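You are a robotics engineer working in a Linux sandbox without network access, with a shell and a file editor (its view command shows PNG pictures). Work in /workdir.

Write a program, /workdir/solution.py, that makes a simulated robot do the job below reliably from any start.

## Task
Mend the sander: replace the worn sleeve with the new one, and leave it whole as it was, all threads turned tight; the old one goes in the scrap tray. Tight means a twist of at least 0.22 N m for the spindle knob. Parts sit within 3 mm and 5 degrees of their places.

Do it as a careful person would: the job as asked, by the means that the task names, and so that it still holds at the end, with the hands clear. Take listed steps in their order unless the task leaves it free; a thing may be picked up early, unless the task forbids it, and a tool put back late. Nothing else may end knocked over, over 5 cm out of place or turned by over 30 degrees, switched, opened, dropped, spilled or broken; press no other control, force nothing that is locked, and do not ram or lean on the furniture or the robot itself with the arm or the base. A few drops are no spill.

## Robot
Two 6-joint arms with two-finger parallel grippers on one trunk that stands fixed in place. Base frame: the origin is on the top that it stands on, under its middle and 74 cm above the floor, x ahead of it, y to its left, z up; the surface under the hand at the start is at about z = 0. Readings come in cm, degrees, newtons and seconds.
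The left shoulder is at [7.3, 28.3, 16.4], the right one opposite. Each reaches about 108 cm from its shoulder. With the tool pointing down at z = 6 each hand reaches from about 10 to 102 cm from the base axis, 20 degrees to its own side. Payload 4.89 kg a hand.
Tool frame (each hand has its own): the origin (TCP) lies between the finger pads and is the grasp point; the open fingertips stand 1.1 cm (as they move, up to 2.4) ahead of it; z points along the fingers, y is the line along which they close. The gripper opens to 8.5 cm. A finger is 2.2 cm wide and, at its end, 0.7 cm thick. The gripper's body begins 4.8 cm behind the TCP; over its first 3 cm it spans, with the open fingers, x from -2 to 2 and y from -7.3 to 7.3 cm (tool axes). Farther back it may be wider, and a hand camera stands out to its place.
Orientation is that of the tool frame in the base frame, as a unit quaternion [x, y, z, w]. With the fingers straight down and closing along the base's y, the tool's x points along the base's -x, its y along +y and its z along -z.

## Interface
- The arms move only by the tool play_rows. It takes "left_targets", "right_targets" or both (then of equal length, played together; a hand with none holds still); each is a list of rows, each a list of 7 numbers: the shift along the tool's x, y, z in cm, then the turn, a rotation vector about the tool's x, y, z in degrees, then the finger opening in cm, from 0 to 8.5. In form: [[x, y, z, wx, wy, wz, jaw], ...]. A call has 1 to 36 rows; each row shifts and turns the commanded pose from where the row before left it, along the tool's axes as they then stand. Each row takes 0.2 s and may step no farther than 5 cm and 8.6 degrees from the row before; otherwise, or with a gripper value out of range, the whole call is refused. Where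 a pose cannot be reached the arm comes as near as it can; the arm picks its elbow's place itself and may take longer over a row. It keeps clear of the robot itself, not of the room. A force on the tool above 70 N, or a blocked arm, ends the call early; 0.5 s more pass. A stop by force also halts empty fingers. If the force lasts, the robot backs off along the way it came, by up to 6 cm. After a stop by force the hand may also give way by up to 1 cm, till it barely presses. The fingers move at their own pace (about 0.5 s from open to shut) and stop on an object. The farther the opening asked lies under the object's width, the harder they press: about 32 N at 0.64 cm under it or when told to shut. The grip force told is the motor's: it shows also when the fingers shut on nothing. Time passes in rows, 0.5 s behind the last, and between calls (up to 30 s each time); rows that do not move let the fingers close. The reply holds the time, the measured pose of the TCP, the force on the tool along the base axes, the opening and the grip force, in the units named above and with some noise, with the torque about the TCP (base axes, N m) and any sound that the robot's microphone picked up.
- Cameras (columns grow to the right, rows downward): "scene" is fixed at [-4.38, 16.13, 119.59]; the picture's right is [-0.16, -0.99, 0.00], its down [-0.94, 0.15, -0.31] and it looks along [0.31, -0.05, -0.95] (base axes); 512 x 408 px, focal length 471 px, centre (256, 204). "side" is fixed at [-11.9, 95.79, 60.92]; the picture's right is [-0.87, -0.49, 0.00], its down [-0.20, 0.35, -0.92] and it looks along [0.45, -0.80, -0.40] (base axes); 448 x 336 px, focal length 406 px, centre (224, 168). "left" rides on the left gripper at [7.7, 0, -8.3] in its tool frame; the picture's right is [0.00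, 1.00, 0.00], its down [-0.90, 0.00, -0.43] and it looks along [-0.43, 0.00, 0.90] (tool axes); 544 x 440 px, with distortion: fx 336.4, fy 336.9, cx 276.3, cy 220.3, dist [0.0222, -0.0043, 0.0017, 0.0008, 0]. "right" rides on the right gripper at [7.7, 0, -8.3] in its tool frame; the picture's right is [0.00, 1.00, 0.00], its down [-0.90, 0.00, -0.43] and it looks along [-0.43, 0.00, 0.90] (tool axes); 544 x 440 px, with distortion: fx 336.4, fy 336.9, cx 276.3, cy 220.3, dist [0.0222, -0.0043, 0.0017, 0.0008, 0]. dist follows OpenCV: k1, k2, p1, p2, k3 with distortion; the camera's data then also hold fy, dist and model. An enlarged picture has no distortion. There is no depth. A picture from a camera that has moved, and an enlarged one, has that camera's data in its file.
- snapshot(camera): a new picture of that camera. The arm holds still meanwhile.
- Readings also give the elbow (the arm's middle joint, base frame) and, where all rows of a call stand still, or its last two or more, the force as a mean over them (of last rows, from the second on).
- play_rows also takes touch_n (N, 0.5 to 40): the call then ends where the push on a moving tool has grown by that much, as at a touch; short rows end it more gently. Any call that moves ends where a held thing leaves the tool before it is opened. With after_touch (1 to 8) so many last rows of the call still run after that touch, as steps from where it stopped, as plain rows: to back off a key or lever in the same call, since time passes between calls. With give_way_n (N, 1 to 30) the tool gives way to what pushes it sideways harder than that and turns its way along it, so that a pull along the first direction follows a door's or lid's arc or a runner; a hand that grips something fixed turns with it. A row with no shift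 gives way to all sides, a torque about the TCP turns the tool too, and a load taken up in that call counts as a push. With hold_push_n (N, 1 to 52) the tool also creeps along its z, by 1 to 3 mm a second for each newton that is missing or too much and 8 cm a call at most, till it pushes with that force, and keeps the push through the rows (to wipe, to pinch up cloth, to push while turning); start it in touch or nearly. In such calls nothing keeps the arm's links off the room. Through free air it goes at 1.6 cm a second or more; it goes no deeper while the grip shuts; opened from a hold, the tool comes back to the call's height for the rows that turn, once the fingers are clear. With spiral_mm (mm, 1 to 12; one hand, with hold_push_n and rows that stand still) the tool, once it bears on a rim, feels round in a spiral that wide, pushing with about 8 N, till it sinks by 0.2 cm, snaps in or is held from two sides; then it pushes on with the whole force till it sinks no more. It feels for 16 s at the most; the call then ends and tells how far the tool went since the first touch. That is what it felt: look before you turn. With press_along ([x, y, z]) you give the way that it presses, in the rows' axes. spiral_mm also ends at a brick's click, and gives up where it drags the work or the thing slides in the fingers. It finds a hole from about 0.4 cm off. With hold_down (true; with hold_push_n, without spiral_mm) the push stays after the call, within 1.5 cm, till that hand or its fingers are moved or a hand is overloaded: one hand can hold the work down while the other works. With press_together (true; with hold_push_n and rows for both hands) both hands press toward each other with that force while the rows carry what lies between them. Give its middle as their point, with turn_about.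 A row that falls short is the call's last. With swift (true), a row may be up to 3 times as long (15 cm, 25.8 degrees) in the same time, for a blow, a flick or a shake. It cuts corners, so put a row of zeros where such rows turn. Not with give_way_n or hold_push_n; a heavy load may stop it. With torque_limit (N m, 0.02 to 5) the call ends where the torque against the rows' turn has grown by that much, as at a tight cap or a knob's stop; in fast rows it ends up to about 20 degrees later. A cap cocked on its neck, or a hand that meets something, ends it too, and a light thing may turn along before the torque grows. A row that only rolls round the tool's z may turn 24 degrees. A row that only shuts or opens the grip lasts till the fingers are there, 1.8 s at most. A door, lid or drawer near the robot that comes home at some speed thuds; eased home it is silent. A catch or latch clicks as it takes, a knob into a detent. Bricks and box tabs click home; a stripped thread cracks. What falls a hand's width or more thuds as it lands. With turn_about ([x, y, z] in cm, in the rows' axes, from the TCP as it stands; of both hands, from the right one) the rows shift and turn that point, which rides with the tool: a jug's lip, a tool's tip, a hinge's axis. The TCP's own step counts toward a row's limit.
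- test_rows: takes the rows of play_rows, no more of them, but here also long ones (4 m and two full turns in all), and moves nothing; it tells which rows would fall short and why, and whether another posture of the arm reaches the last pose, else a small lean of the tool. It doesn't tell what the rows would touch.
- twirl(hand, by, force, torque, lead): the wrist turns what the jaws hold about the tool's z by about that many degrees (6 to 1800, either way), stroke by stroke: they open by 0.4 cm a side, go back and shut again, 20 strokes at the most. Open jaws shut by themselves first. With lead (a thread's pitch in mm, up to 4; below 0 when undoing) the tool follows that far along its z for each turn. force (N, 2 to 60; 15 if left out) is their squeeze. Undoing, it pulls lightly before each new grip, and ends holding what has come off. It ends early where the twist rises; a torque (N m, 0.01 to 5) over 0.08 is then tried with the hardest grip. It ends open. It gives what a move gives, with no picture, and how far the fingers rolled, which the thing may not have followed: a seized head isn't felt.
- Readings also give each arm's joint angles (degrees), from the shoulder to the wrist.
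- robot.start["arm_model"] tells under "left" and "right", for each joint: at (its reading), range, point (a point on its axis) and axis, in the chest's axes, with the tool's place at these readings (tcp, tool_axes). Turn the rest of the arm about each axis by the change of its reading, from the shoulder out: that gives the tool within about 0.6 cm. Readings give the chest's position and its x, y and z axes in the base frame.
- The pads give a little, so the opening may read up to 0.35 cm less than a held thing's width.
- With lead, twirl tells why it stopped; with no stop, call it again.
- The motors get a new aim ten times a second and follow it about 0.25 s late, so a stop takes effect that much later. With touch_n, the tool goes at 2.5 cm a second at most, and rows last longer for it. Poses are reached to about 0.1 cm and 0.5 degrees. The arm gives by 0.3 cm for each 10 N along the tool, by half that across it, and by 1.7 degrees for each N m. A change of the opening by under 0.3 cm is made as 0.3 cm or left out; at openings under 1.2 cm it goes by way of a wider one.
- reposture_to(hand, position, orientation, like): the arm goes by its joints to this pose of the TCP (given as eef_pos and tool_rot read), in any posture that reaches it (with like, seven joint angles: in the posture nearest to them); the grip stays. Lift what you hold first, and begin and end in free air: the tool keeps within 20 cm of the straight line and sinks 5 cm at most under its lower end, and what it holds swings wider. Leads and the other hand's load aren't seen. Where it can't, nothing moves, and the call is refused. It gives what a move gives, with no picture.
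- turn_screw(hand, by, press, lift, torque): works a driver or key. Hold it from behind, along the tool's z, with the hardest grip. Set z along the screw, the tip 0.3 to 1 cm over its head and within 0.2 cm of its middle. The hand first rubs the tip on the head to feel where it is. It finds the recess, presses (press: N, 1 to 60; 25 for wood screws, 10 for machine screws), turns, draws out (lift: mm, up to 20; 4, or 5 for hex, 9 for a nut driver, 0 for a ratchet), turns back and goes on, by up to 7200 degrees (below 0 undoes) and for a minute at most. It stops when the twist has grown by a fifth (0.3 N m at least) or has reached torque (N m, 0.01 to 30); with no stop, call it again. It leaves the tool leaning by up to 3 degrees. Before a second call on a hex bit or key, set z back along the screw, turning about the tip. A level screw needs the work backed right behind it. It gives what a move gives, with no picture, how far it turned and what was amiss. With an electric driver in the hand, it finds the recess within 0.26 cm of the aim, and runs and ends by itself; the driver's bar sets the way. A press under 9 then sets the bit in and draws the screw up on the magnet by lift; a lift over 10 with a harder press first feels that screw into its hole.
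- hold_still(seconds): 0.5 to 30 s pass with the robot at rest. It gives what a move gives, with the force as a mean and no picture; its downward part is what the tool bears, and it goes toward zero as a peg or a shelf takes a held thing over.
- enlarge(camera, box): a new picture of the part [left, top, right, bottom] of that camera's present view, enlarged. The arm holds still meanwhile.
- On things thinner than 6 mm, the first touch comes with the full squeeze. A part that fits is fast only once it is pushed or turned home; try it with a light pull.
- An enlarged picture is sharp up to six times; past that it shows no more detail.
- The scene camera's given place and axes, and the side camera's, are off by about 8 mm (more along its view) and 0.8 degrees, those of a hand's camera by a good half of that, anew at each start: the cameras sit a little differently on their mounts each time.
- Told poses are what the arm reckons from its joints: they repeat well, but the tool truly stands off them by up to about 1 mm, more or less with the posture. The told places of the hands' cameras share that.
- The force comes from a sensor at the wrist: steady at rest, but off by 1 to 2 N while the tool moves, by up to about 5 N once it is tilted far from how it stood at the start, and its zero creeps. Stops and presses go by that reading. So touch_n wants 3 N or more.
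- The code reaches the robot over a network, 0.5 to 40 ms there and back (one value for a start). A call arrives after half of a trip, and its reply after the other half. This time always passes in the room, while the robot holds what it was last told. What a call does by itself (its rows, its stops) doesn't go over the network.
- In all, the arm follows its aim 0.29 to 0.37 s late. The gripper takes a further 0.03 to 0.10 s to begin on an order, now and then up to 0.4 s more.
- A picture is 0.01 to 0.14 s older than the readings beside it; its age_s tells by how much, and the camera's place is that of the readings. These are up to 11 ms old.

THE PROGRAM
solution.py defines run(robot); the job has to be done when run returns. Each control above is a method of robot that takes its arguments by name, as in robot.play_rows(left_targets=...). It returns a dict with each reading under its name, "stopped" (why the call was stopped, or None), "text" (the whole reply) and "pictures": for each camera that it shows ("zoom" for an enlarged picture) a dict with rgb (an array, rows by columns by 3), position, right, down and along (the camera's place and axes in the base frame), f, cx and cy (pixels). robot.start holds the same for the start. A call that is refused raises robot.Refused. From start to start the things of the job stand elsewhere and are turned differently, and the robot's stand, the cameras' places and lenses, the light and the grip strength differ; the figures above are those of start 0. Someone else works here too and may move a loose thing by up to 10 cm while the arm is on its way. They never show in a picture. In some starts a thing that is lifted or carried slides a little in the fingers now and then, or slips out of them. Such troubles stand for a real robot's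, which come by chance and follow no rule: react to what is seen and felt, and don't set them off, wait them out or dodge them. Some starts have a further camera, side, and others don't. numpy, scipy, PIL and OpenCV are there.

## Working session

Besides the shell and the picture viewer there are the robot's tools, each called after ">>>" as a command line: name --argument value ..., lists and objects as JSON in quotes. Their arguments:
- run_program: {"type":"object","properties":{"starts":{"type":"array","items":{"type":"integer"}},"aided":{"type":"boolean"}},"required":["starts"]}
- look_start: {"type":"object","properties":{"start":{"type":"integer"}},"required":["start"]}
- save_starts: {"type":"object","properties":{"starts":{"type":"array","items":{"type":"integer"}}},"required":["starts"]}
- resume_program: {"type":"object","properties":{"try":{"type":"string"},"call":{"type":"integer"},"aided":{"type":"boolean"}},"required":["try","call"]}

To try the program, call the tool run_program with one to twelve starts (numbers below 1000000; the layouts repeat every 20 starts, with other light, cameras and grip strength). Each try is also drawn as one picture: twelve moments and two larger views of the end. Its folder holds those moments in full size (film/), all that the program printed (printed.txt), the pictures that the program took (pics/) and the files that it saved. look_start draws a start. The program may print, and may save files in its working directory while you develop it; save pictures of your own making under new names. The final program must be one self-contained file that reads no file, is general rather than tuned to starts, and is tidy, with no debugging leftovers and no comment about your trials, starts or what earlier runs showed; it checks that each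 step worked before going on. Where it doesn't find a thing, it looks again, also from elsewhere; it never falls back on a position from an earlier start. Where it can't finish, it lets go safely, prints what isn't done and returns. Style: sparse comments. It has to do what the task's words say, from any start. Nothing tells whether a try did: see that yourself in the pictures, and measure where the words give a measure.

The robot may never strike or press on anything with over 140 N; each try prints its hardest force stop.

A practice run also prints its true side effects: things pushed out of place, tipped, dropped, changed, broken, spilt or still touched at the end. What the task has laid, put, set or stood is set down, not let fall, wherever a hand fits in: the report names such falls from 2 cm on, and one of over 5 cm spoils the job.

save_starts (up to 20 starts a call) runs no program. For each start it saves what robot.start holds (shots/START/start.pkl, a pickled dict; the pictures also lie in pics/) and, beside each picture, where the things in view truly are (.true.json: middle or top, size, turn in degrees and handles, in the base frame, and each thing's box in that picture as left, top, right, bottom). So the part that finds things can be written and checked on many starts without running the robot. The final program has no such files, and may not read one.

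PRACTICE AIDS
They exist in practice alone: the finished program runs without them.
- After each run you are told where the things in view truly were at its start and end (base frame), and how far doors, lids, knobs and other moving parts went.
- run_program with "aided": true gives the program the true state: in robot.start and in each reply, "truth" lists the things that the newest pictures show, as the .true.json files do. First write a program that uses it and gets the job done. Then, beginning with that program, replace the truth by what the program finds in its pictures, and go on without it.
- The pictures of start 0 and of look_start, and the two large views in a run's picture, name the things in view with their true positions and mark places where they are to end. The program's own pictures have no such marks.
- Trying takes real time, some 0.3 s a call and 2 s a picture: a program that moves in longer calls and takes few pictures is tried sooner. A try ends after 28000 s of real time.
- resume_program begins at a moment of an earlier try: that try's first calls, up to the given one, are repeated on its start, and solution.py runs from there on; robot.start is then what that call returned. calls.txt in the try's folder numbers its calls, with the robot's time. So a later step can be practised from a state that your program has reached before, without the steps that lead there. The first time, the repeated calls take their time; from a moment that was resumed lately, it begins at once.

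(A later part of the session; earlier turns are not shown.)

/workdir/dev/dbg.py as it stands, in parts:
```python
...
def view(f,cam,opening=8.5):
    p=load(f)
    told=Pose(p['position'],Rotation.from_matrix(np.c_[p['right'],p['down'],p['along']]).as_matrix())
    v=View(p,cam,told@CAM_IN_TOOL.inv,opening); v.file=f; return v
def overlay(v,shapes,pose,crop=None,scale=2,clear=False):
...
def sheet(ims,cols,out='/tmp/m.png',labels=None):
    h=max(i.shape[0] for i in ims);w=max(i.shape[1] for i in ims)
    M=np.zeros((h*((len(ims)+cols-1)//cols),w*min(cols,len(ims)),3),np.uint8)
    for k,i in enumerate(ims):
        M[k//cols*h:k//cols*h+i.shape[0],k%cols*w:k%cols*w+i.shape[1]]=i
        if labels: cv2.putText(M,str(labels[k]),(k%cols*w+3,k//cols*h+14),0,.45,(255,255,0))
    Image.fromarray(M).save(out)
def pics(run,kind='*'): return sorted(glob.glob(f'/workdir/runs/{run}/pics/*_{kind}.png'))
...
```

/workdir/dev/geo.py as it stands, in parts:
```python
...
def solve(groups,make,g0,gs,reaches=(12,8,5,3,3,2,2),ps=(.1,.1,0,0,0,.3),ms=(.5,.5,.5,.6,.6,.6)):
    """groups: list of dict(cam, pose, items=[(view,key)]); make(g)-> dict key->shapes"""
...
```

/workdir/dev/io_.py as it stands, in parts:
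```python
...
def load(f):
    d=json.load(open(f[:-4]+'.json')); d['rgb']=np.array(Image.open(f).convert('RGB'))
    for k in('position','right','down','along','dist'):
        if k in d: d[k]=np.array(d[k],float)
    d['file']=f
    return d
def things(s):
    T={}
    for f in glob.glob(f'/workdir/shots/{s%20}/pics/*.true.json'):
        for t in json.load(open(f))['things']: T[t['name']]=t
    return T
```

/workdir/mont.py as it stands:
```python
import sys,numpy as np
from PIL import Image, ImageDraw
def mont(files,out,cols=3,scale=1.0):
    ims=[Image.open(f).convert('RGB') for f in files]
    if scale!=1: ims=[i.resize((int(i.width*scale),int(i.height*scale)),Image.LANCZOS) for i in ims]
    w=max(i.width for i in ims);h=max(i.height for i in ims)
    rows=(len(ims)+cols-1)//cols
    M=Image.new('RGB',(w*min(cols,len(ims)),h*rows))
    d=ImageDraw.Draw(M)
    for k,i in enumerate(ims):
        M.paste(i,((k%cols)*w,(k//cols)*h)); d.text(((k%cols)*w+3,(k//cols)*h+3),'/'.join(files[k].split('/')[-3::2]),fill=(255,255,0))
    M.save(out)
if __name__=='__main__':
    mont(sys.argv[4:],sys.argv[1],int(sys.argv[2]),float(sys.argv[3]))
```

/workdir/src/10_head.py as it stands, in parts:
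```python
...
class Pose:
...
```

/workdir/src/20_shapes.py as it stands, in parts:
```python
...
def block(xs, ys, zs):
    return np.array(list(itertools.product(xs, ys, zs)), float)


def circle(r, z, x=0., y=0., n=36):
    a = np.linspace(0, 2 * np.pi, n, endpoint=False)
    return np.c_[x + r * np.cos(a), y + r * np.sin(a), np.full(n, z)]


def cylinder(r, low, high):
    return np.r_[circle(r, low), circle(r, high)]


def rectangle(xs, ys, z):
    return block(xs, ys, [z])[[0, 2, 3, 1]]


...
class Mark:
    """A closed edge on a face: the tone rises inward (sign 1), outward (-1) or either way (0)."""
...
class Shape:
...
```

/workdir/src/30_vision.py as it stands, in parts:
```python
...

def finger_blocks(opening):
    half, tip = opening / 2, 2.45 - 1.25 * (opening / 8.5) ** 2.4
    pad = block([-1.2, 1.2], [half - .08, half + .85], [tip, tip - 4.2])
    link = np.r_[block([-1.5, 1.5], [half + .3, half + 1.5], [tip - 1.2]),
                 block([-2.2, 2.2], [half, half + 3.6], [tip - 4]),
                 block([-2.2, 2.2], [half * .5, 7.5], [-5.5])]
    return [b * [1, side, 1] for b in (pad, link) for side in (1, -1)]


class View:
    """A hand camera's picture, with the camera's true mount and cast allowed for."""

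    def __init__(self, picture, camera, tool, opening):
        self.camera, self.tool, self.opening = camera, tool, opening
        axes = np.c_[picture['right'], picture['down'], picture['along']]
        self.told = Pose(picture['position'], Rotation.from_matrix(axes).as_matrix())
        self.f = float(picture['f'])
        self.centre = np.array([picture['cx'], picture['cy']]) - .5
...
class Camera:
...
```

View /tmp/m.png

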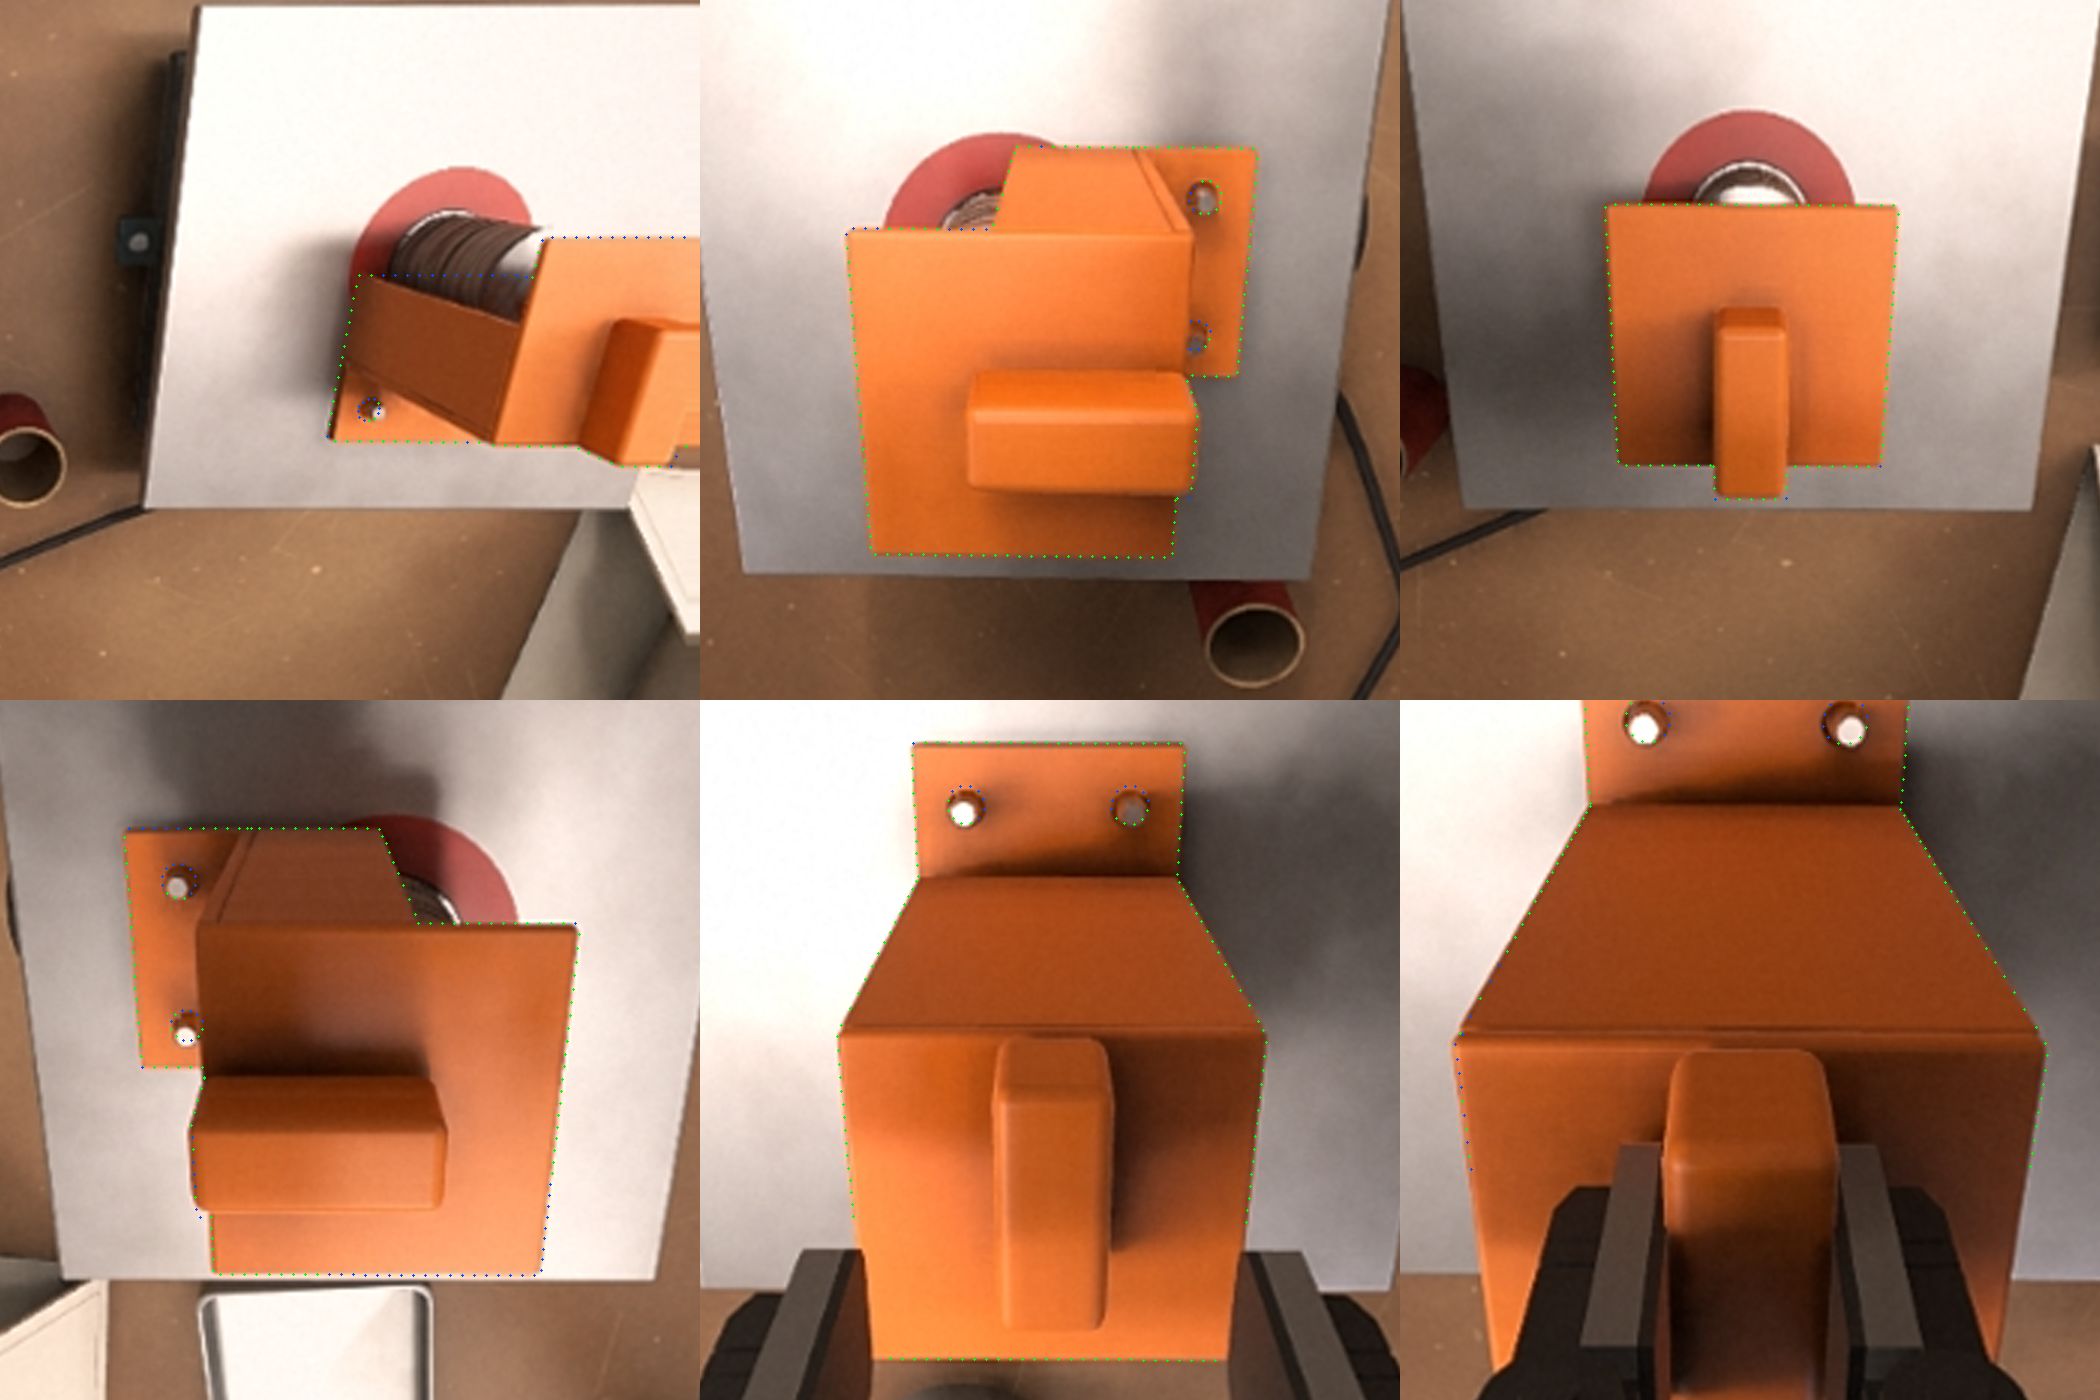

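```bash
cd /workdir; for r in 003 004 006 007; do echo $r $(ls runs/${r}_start0/pics/*.png | xargs -n1 basename | sed 's/.png//' | tr '\n' ' '); done;  python3 mont.py /tmp/m.png 6 0.55 $(ls runs/004_start0/pics/*.png | tail -n +5 | tail -24) $(ls runs/011_start0/pics/*.png | tail -4) $(ls runs/012_start0/pics/*.png | tail -2)
```

```text
003 000_left 000_right 000_scene 000_side 003_right 006_right 008_right 012_right 013_zoom 018_right 021_right 028_side 030_side 031_zoom
004 000_left 000_right 000_scene 000_side 007_right 021_right 023_right 026_right 027_zoom 031_right 032_zoom 038_right 040_right 048_side
006 080_right 084_right 085_zoom 089_right 090_zoom 093_right 095_right 100_right 101_zoom 108_right 111_right 112_zoom 115_right 117_right 129_right 130_zoom
007 114_zoom 117_right 119_right 130_right 131_zoom 138_right 142_right 145_right 148_right 151_right 156_right
```

View /tmp/m.png

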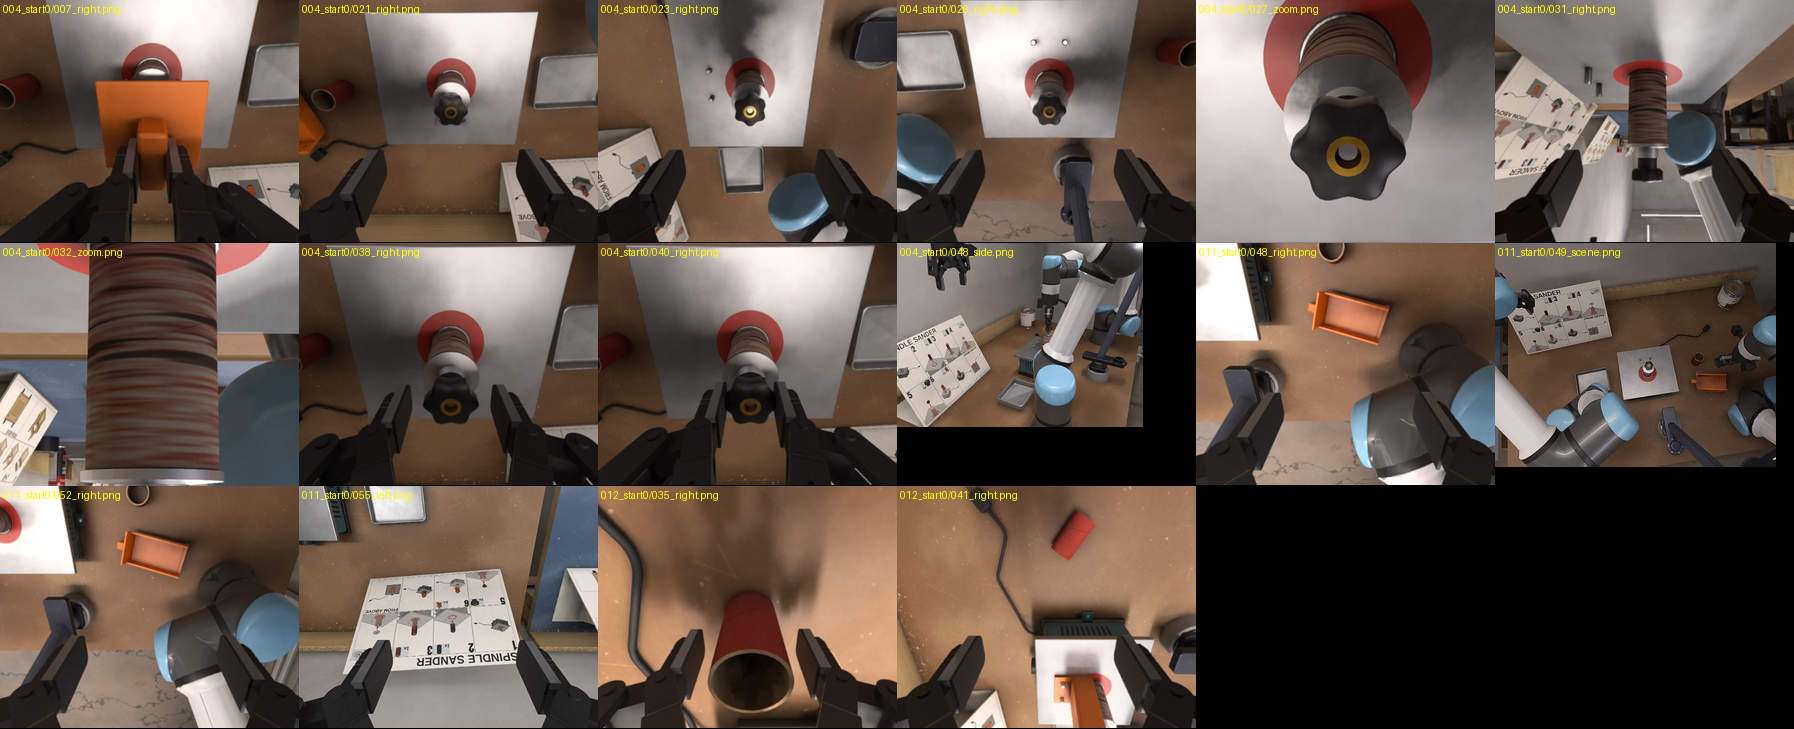

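```bash
cd /workdir; python3 - <<'EOF'
import re
s=open('src/30_vision.py').read()
a=s.index('def finger_blocks');b=s.index('class View')
s=s[:a]+'''def finger_blocks(opening):
    half, tip = opening / 2, 2.45 - 1.25 * (opening / 8.5) ** 2.4
    pad = block([-1.2, 1.2], [half - .08, half + .85], [tip, tip - 4.1])
    link = np.r_[block([-1, 1], [half + .3, half + 1.5], [tip - .6]),
                 block([-1.5, 1.5], [half + .2, half + 2.3], [tip - 4.1]),
                 block([-2.1, 2.1], [half * .8, 6.5], [-6])]
    return [b * [1, side, 1] for b in (pad, link) for side in (1, -1)]


'''+s[b:]
open('src/30_vision.py','w').write(s)
EOF
cat > /tmp/t4.py <<'EOF'
exec(open('/workdir/dev/geo.py').read())
import pickle
cal=dict(zip((1,2,3,5,9),pickle.load(open('/tmp/cal2.pkl','rb'))))
def setup(s):
    k=cal[s];F=pics(f'011_start{s}','right');cam=Camera(load(F[1])['rgb']);Z=pics(f'011_start{s}','zoom');cam.mount=Pose(k[0],k[1])
    return F,Z,cam,Pose(k[2],k[3])
def below(v,dz,yaw=0): return Pose(v.tool.p-[0,0,dz],rot('z',yaw))
def make(g):
    Kn=Shape('black',[cylinder(1.6,1.3,2.35),cylinder(1,0,1.3)],[Mark(circle(g['bo'],2.45),'brass',1),Mark(circle(g['bi'],2.45),'light',-1)],outline=False)
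    W=Shape('grey',[cylinder(g['wr'],0,g['wz']),cylinder(g['hub'],g['wz'],1.4)],[Mark(circle(g['hub'],1.4),'light',0),Mark(circle(g['hole'],1.4),'light',-1)])
    S=Shape('red',[cylinder(g['sr'],0,7.6)],[Mark(circle(g['sr'],7.6),'light',1),Mark(circle(g['si'],7.6),'light',-1)])
    G=Shape('orange',[block([4,7.8],[-3.585,3.585],[0,g['fz']]),block([4,4.37],[-3.585,3.585],[0,12.9]),block([.42,4.37],[3.3,3.585],[0,12.9]),block([.42,4.37],[-3.3,-3.585],[0,12.9]),
        block([-2.38,4.37],[-3.585,3.585],[12.85,13.15]),block([.15,4.3],[-.88,.88],[13.15,15.57])],
        [Mark(circle(g['hr'],g['fz'],g['hx'],s*g['hy']),'light',0) for s in(1,-1)])
    return dict(k=[Kn],w=[W],s=[S],g=[G])
g=dict(bo=.661,bi=.41,wr=2.3,wz=.4,hub=1.2,hole=.45,sr=2.15,si=1.95,fz=.75,hr=.5,hx=6.3,hy=2.2)
if __name__=='__main__':
  groups=[]
  for s in (1,3,5):
    F,Z,cam,P=setup(s);print(len(F),len(Z))
    def add(key,vs,pose): groups.append(dict(cam=cam,pose=pose,items=[(v,key) for v in vs]))
    vs=[view(F[40],cam),view(F[41],cam,4.8),view(Z[10],cam,3.4)];add('k',vs,Pose(at(vs[-1].tool.p,0)))
    add('k',[view(z,cam) for z in Z[:4]],Pose(at(P.p,20.4)))
    vs=[view(F[34],cam),view(F[35],cam,4.2),view(Z[8],cam,2.3)];add('w',vs,Pose(at(vs[-1].tool.p,0)))
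    vs=[view(F[26],cam),view(F[27],cam,6.3),view(Z[7],cam,4.2)];add('s',vs,Pose(at(vs[-1].tool.p,0)))
    vs=[view(F[47],cam),view(F[48],cam,4.5),view(F[49],cam,1.7)];add('g',vs,Pose(at(vs[-1].tool.p-[2.2,0,0],0)))
  g=solve(groups,make,g,{'*':.1,'bo':0},reaches=(12,8,5,3,2,2),ps=(.3,.3,.1,0,0,1),ms=(0,)*6)
  S=make(g)
  for G in groups: print(G['items'][0][1],G['pose'].p-at(G['items'][-1][0].tool.p,0))
  sheet([overlay(v,S[k],G['pose'],scale=1 if 'zoom' in v.file else 1.5 if k=='g' else 3,crop=440,clear=True) for G in groups[:5] for v,k in G['items'][-3:]],5)
EOF
time python3 /tmp/t4.py
```

```text
56 13
56 13
57 13
support 0.75 medres 0.37 {'bo': 0.661, 'bi': 0.412, 'wr': 2.221, 'wz': 0.396, 'hub': 1.209, 'hole': 0.456, 'sr': 2.133, 'si': 1.933, 'fz': 0.804, 'hr': 0.457, 'hx': 6.249, 'hy': 2.207}
k [-0.012 -0.039  0.018]
k [-0.03   0.    20.386]
w [-0.005 -0.17   0.011]
s [-0.008 -0.161  0.019]
g [-2.285 -0.013 -0.005]
k [-0.001 -0.063  0.035]
k [ 0.099 -0.034 20.451]
w [-0.003  0.029 -0.006]
s [-0.003 -0.072  0.02 ]
g [-2.132 -0.017  0.045]
k [0.022 0.009 0.018]
k [ 0.026  0.047 20.391]
w [ 0.022  0.032 -0.004]
s [ 0.021 -0.056 -0.088]
g [-2.692  0.057 -0.013]
real	0m8.603s
user	0m9.331s
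sys	0m0.429s
```

View /tmp/m.png

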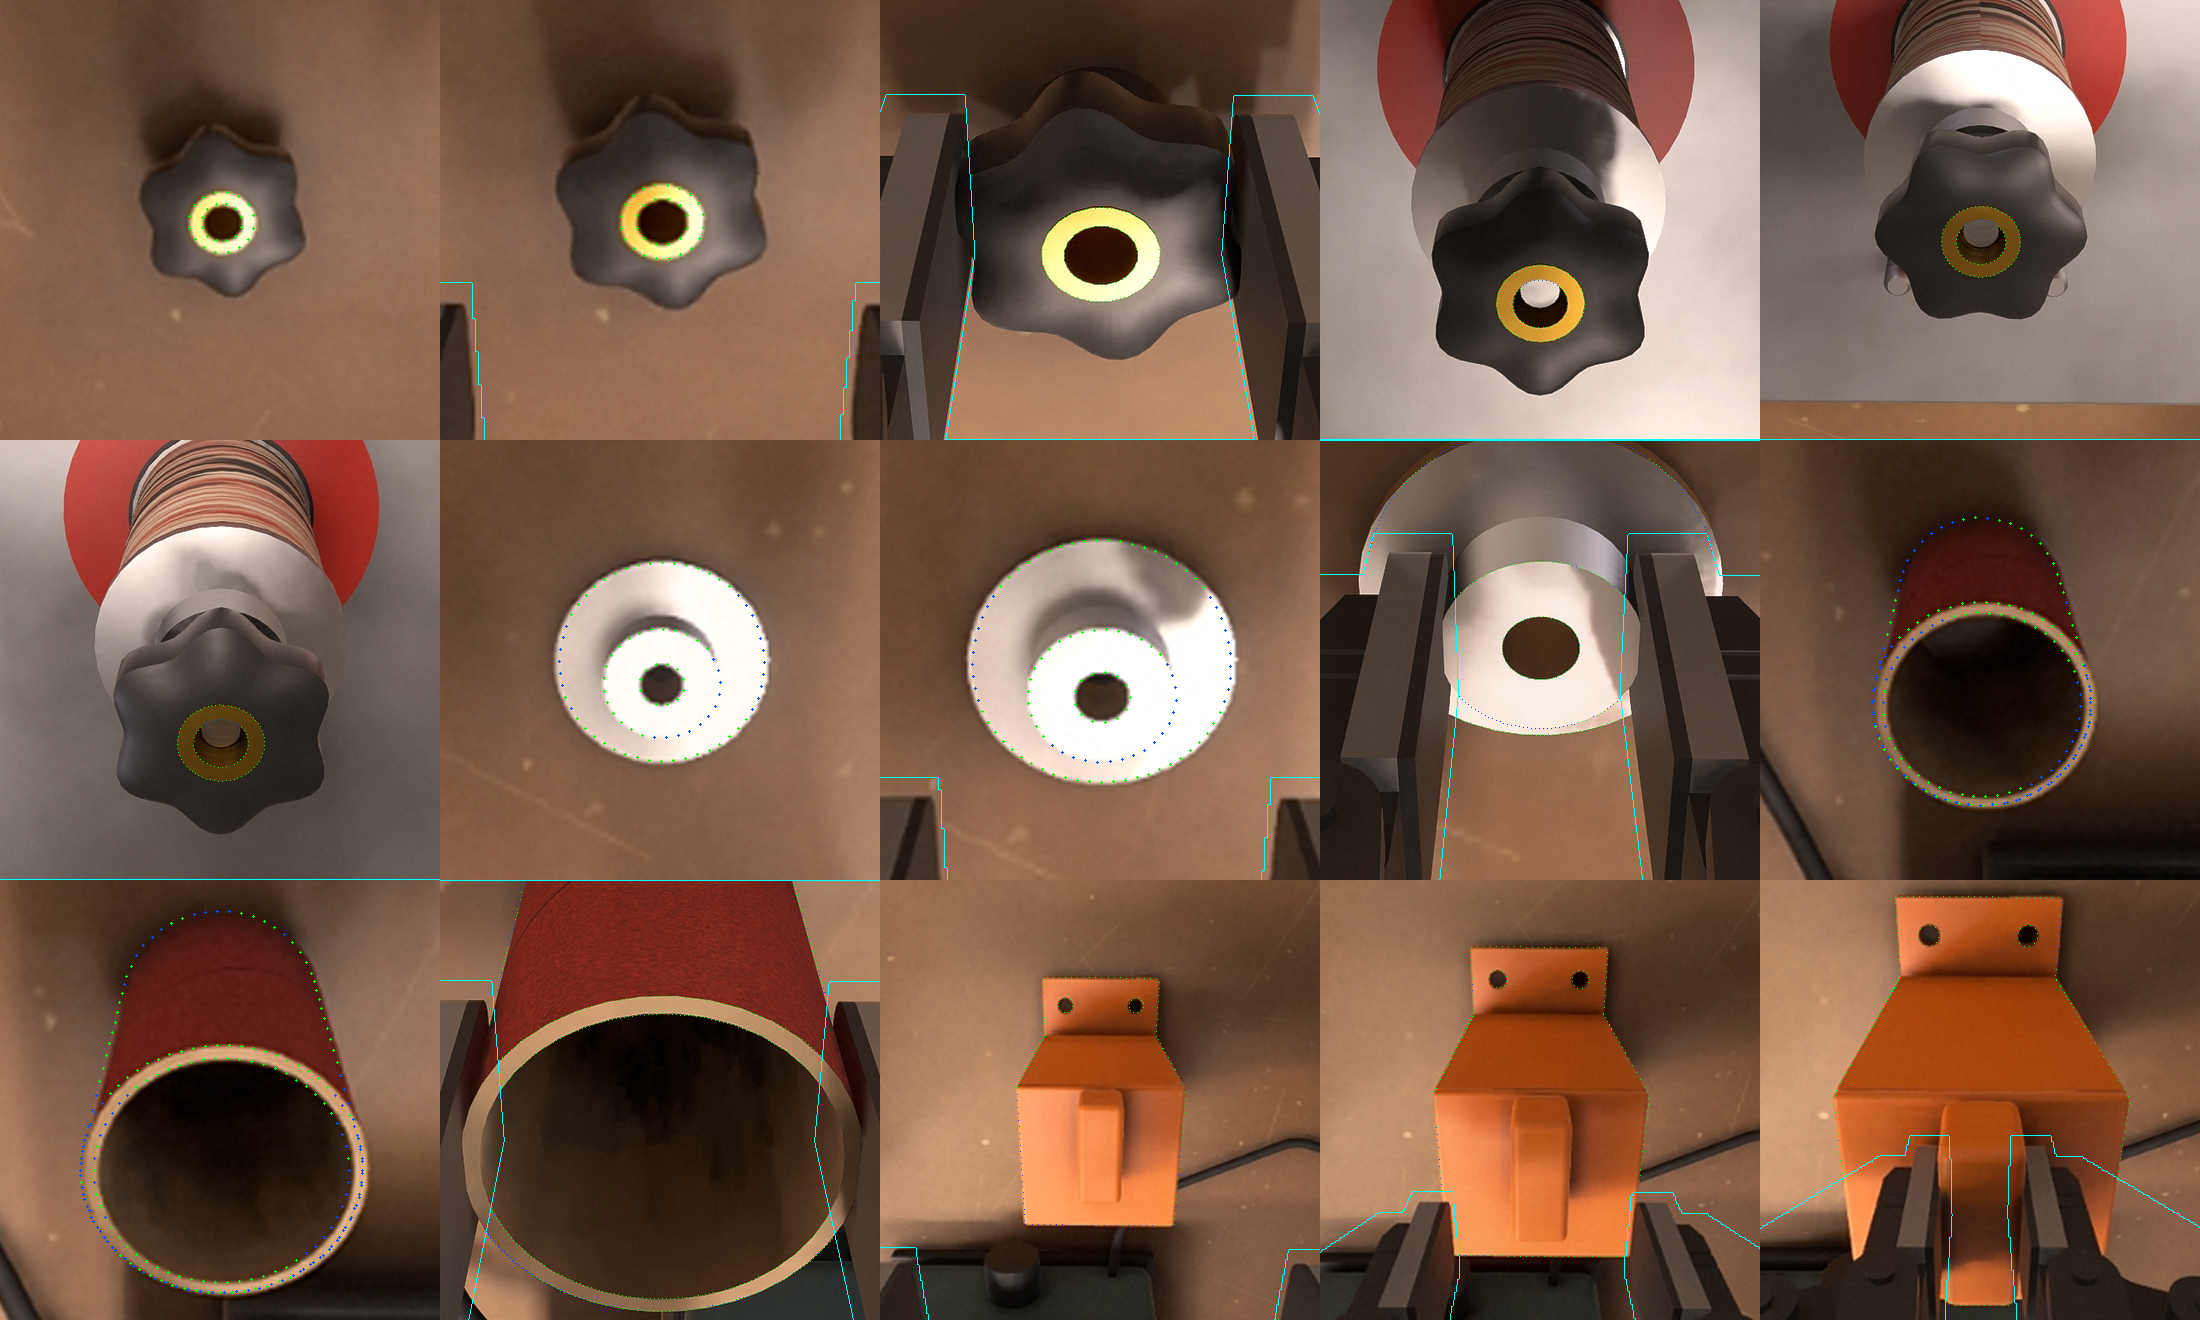

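```bash
cd /workdir; cat > /tmp/t5.py <<'EOF'
exec(open('/tmp/t4.py').read().split("def make")[0])
def make(g):
    T=Shape('grey',[],[Mark(rectangle([-g['a'],g['a']],[-g['b'],g['b']],g['h']),'grey',1)])
    W=Shape('grey',[cylinder(g['hub'],g['wz'],1.4)],[Mark(circle(g['wr'],g['wz']),'grey',1),Mark(circle(g['hub'],1.4),'light',0),Mark(circle(g['hole'],1.4),'light',-1)],outline=False)
    return dict(t=[T],w=[W])
g=dict(a=5.6,b=7.6,h=3,wr=2.3,wz=.35,hub=1.2,hole=.455)
groups=[]
for s in (1,3,5):
    F,Z,cam,P=setup(s);t=things(s)['scrap']
    vs=[view(F[i],cam) for i in(1,4,5,6,13)];groups.append(dict(cam=cam,pose=Pose(at(t['top'],0),rot('z',t['yaw']+90)),items=[(v,'t') for v in vs]))
    vs=[view(F[34],cam),view(F[35],cam,4.2),view(Z[8],cam,2.3)];groups.append(dict(cam=cam,pose=Pose(at(vs[-1].tool.p,0)),items=[(v,'w') for v in vs]))
g=solve(groups,make,g,{'*':.1,'h':1,'a':.5,'b':.5},reaches=(12,8,5,3,2,2),ps=(.3,.3,.03,0,0,1),ms=(0,)*6)
S=make(g)
sheet([overlay(v,S[k],G['pose'],scale=1 if 'zoom' in v.file else 3,crop=440) for G in groups[:2] for v,k in G['items']],4)
import pickle
for s in range(20):
    d=pickle.load(open(f'shots/{s}/start.pkl','rb'));m=d['arm_model']
    print(s,d['left_eef_pos'],d['right_eef_pos'],d['chest position'],m['left']['point'][0],m['right']['point'][0],m['left']['axis'][0][2],m['left']['axis'][-1][2],d['right_tool_rot'])
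EOF
python3 /tmp/t5.py
```

```text
support 0.82 medres 0.27 {'a': 5.495, 'b': 7.548, 'h': 2.846, 'wr': 2.314, 'wz': 0.294, 'hub': 1.208, 'hole': 0.456}
0 [45.95, 32.17, 47.0] [37.14, -11.38, 46.58] [-0.0, 0.0, 16.41] [6.0, 42.0, 0.0] [6.0, -42.0, 0.0] -1.0 1.0 [0.0, 1.0, 0.0, -0.001]
1 [45.5, 13.48, 40.5] [41.57, -22.86, 46.99] [-0.01, -0.01, 16.41] [6.0, 42.0, 0.0] [6.0, -42.0, 0.0] -1.0 1.0 [0.001, 1.0, 0.0, 0.0]
2 [51.3, 33.03, 45.01] [37.98, -8.17, 44.53] [0.01, -0.0, 16.39] [6.0, 42.0, 0.0] [6.0, -42.0, 0.0] -1.0 1.0 [0.001, 1.0, 0.0, 0.0]
3 [38.2, 6.91, 41.87] [39.79, -25.96, 49.86] [-0.02, -0.01, 16.41] [6.0, 42.0, 0.0] [6.0, -42.0, 0.0] -1.0 1.0 [0.0, 1.0, -0.001, 0.001]
4 [43.82, 35.02, 46.24] [46.94, -7.25, 45.18] [-0.01, -0.0, 16.42] [6.0, 42.0, 0.0] [6.0, -42.0, 0.0] -1.0 1.0 [0.0, 1.0, 0.0, 0.0]
5 [47.37, -2.44, 38.41] [44.81, -42.98, 42.29] [-0.01, -0.01, 16.41] [6.0, 42.0, 0.0] [6.0, -42.0, 0.0] -1.0 1.0 [0.0, 1.0, 0.0, 0.001]
6 [36.67, 12.85, 46.88] [41.5, -23.07, 46.38] [0.0, 0.01, 16.41] [6.0, 42.0, 0.0] [6.0, -42.0, 0.0] -1.0 1.0 [0.0, 1.0, 0.0, 0.0]
7 [49.1, 27.15, 40.64] [44.3, -17.1, 42.01] [-0.01, 0.01, 16.41] [6.0, 42.0, 0.0] [6.0, -42.0, 0.0] -1.0 1.0 [0.0, 1.0, 0.0, 0.001]
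8 [42.34, 21.56, 46.83] [49.67, -26.17, 42.98] [0.01, -0.0, 16.41] [6.0, 42.0, 0.0] [6.0, -42.0, 0.0] -1.0 1.0 [0.001, 1.0, 0.0, -0.001]
9 [37.91, 8.82, 43.16] [48.79, -27.68, 41.24] [0.0, 0.02, 16.4] [6.0, 42.0, 0.0] [6.0, -42.0, 0.0] -1.0 1.0 [0.0, 1.0, 0.0, 0.0]
10 [38.11, 7.45, 45.21] [46.97, -30.67, 43.73] [-0.01, 0.0, 16.41] [6.0, 42.0, 0.0] [6.0, -42.0, 0.0] -1.0 1.0 [0.0, 1.0, 0.0, 0.0]
11 [38.14, 7.25, 48.03] [44.92, -33.58, 46.5] [-0.01, -0.01, 16.39] [6.0, 42.0, 0.0] [6.0, -42.0, 0.0] -1.0 1.0 [0.0, 1.0, 0.0, 0.0]
12 [42.05, 22.02, 48.64] [36.38, -13.61, 47.68] [0.0, 0.02, 16.41] [6.0, 42.0, 0.0] [6.0, -42.0, 0.0] -1.0 1.0 [0.0, 1.0, 0.0, 0.0]
13 [41.62, 22.87, 45.96] [37.75, -9.12, 49.25] [-0.0, -0.0, 16.38] [6.0, 42.0, 0.0] [6.0, -42.0, 0.0] -1.0 1.0 [0.0, 1.0, 0.0, 0.0]
14 [37.37, 10.47, 46.89] [33.16, -20.11, 51.19] [0.0, 0.01, 16.4] [6.0, 42.0, 0.0] [6.0, -42.0, 0.0] -1.0 1.0 [-0.001, 1.0, 0.0, 0.0]
15 [49.04, 27.34, 43.62] [46.19, -10.99, 41.58] [-0.01, -0.0, 16.41] [6.0, 42.0, 0.0] [6.0, -42.0, 0.0] -1.0 1.0 [0.0, 1.0, 0.0, 0.0]
16 [49.72, 26.07, 44.3] [38.17, -7.09, 44.96] [0.0, -0.01, 16.39] [6.0, 42.0, 0.0] [6.0, -42.0, 0.0] -1.0 1.0 [0.0, 1.0, 0.0, 0.0]
17 [46.1, 31.95, 41.86] [46.55, -9.44, 38.41] [0.01, 0.01, 16.41] [6.0, 42.0, 0.0] [6.0, -42.0, 0.0] -1.0 1.0 [0.001, 1.0, 0.0, 0.0]
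18 [47.3, 30.21, 44.21] [37.93, -8.41, 48.15] [-0.0, 0.01, 16.41] [6.0, 42.0, 0.0] [6.0, -42.0, 0.0] -1.0 1.0 [0.0, 1.0, 0.0, 0.0]
19 [39.59, 26.1, 49.59] [37.7, -9.31, 50.45] [-0.0, 0.01, 16.42] [6.0, 42.0, 0.0] [6.0, -42.0, 0.0] -1.0 1.0 [0.0, 1.0, 0.0, 0.0]
```

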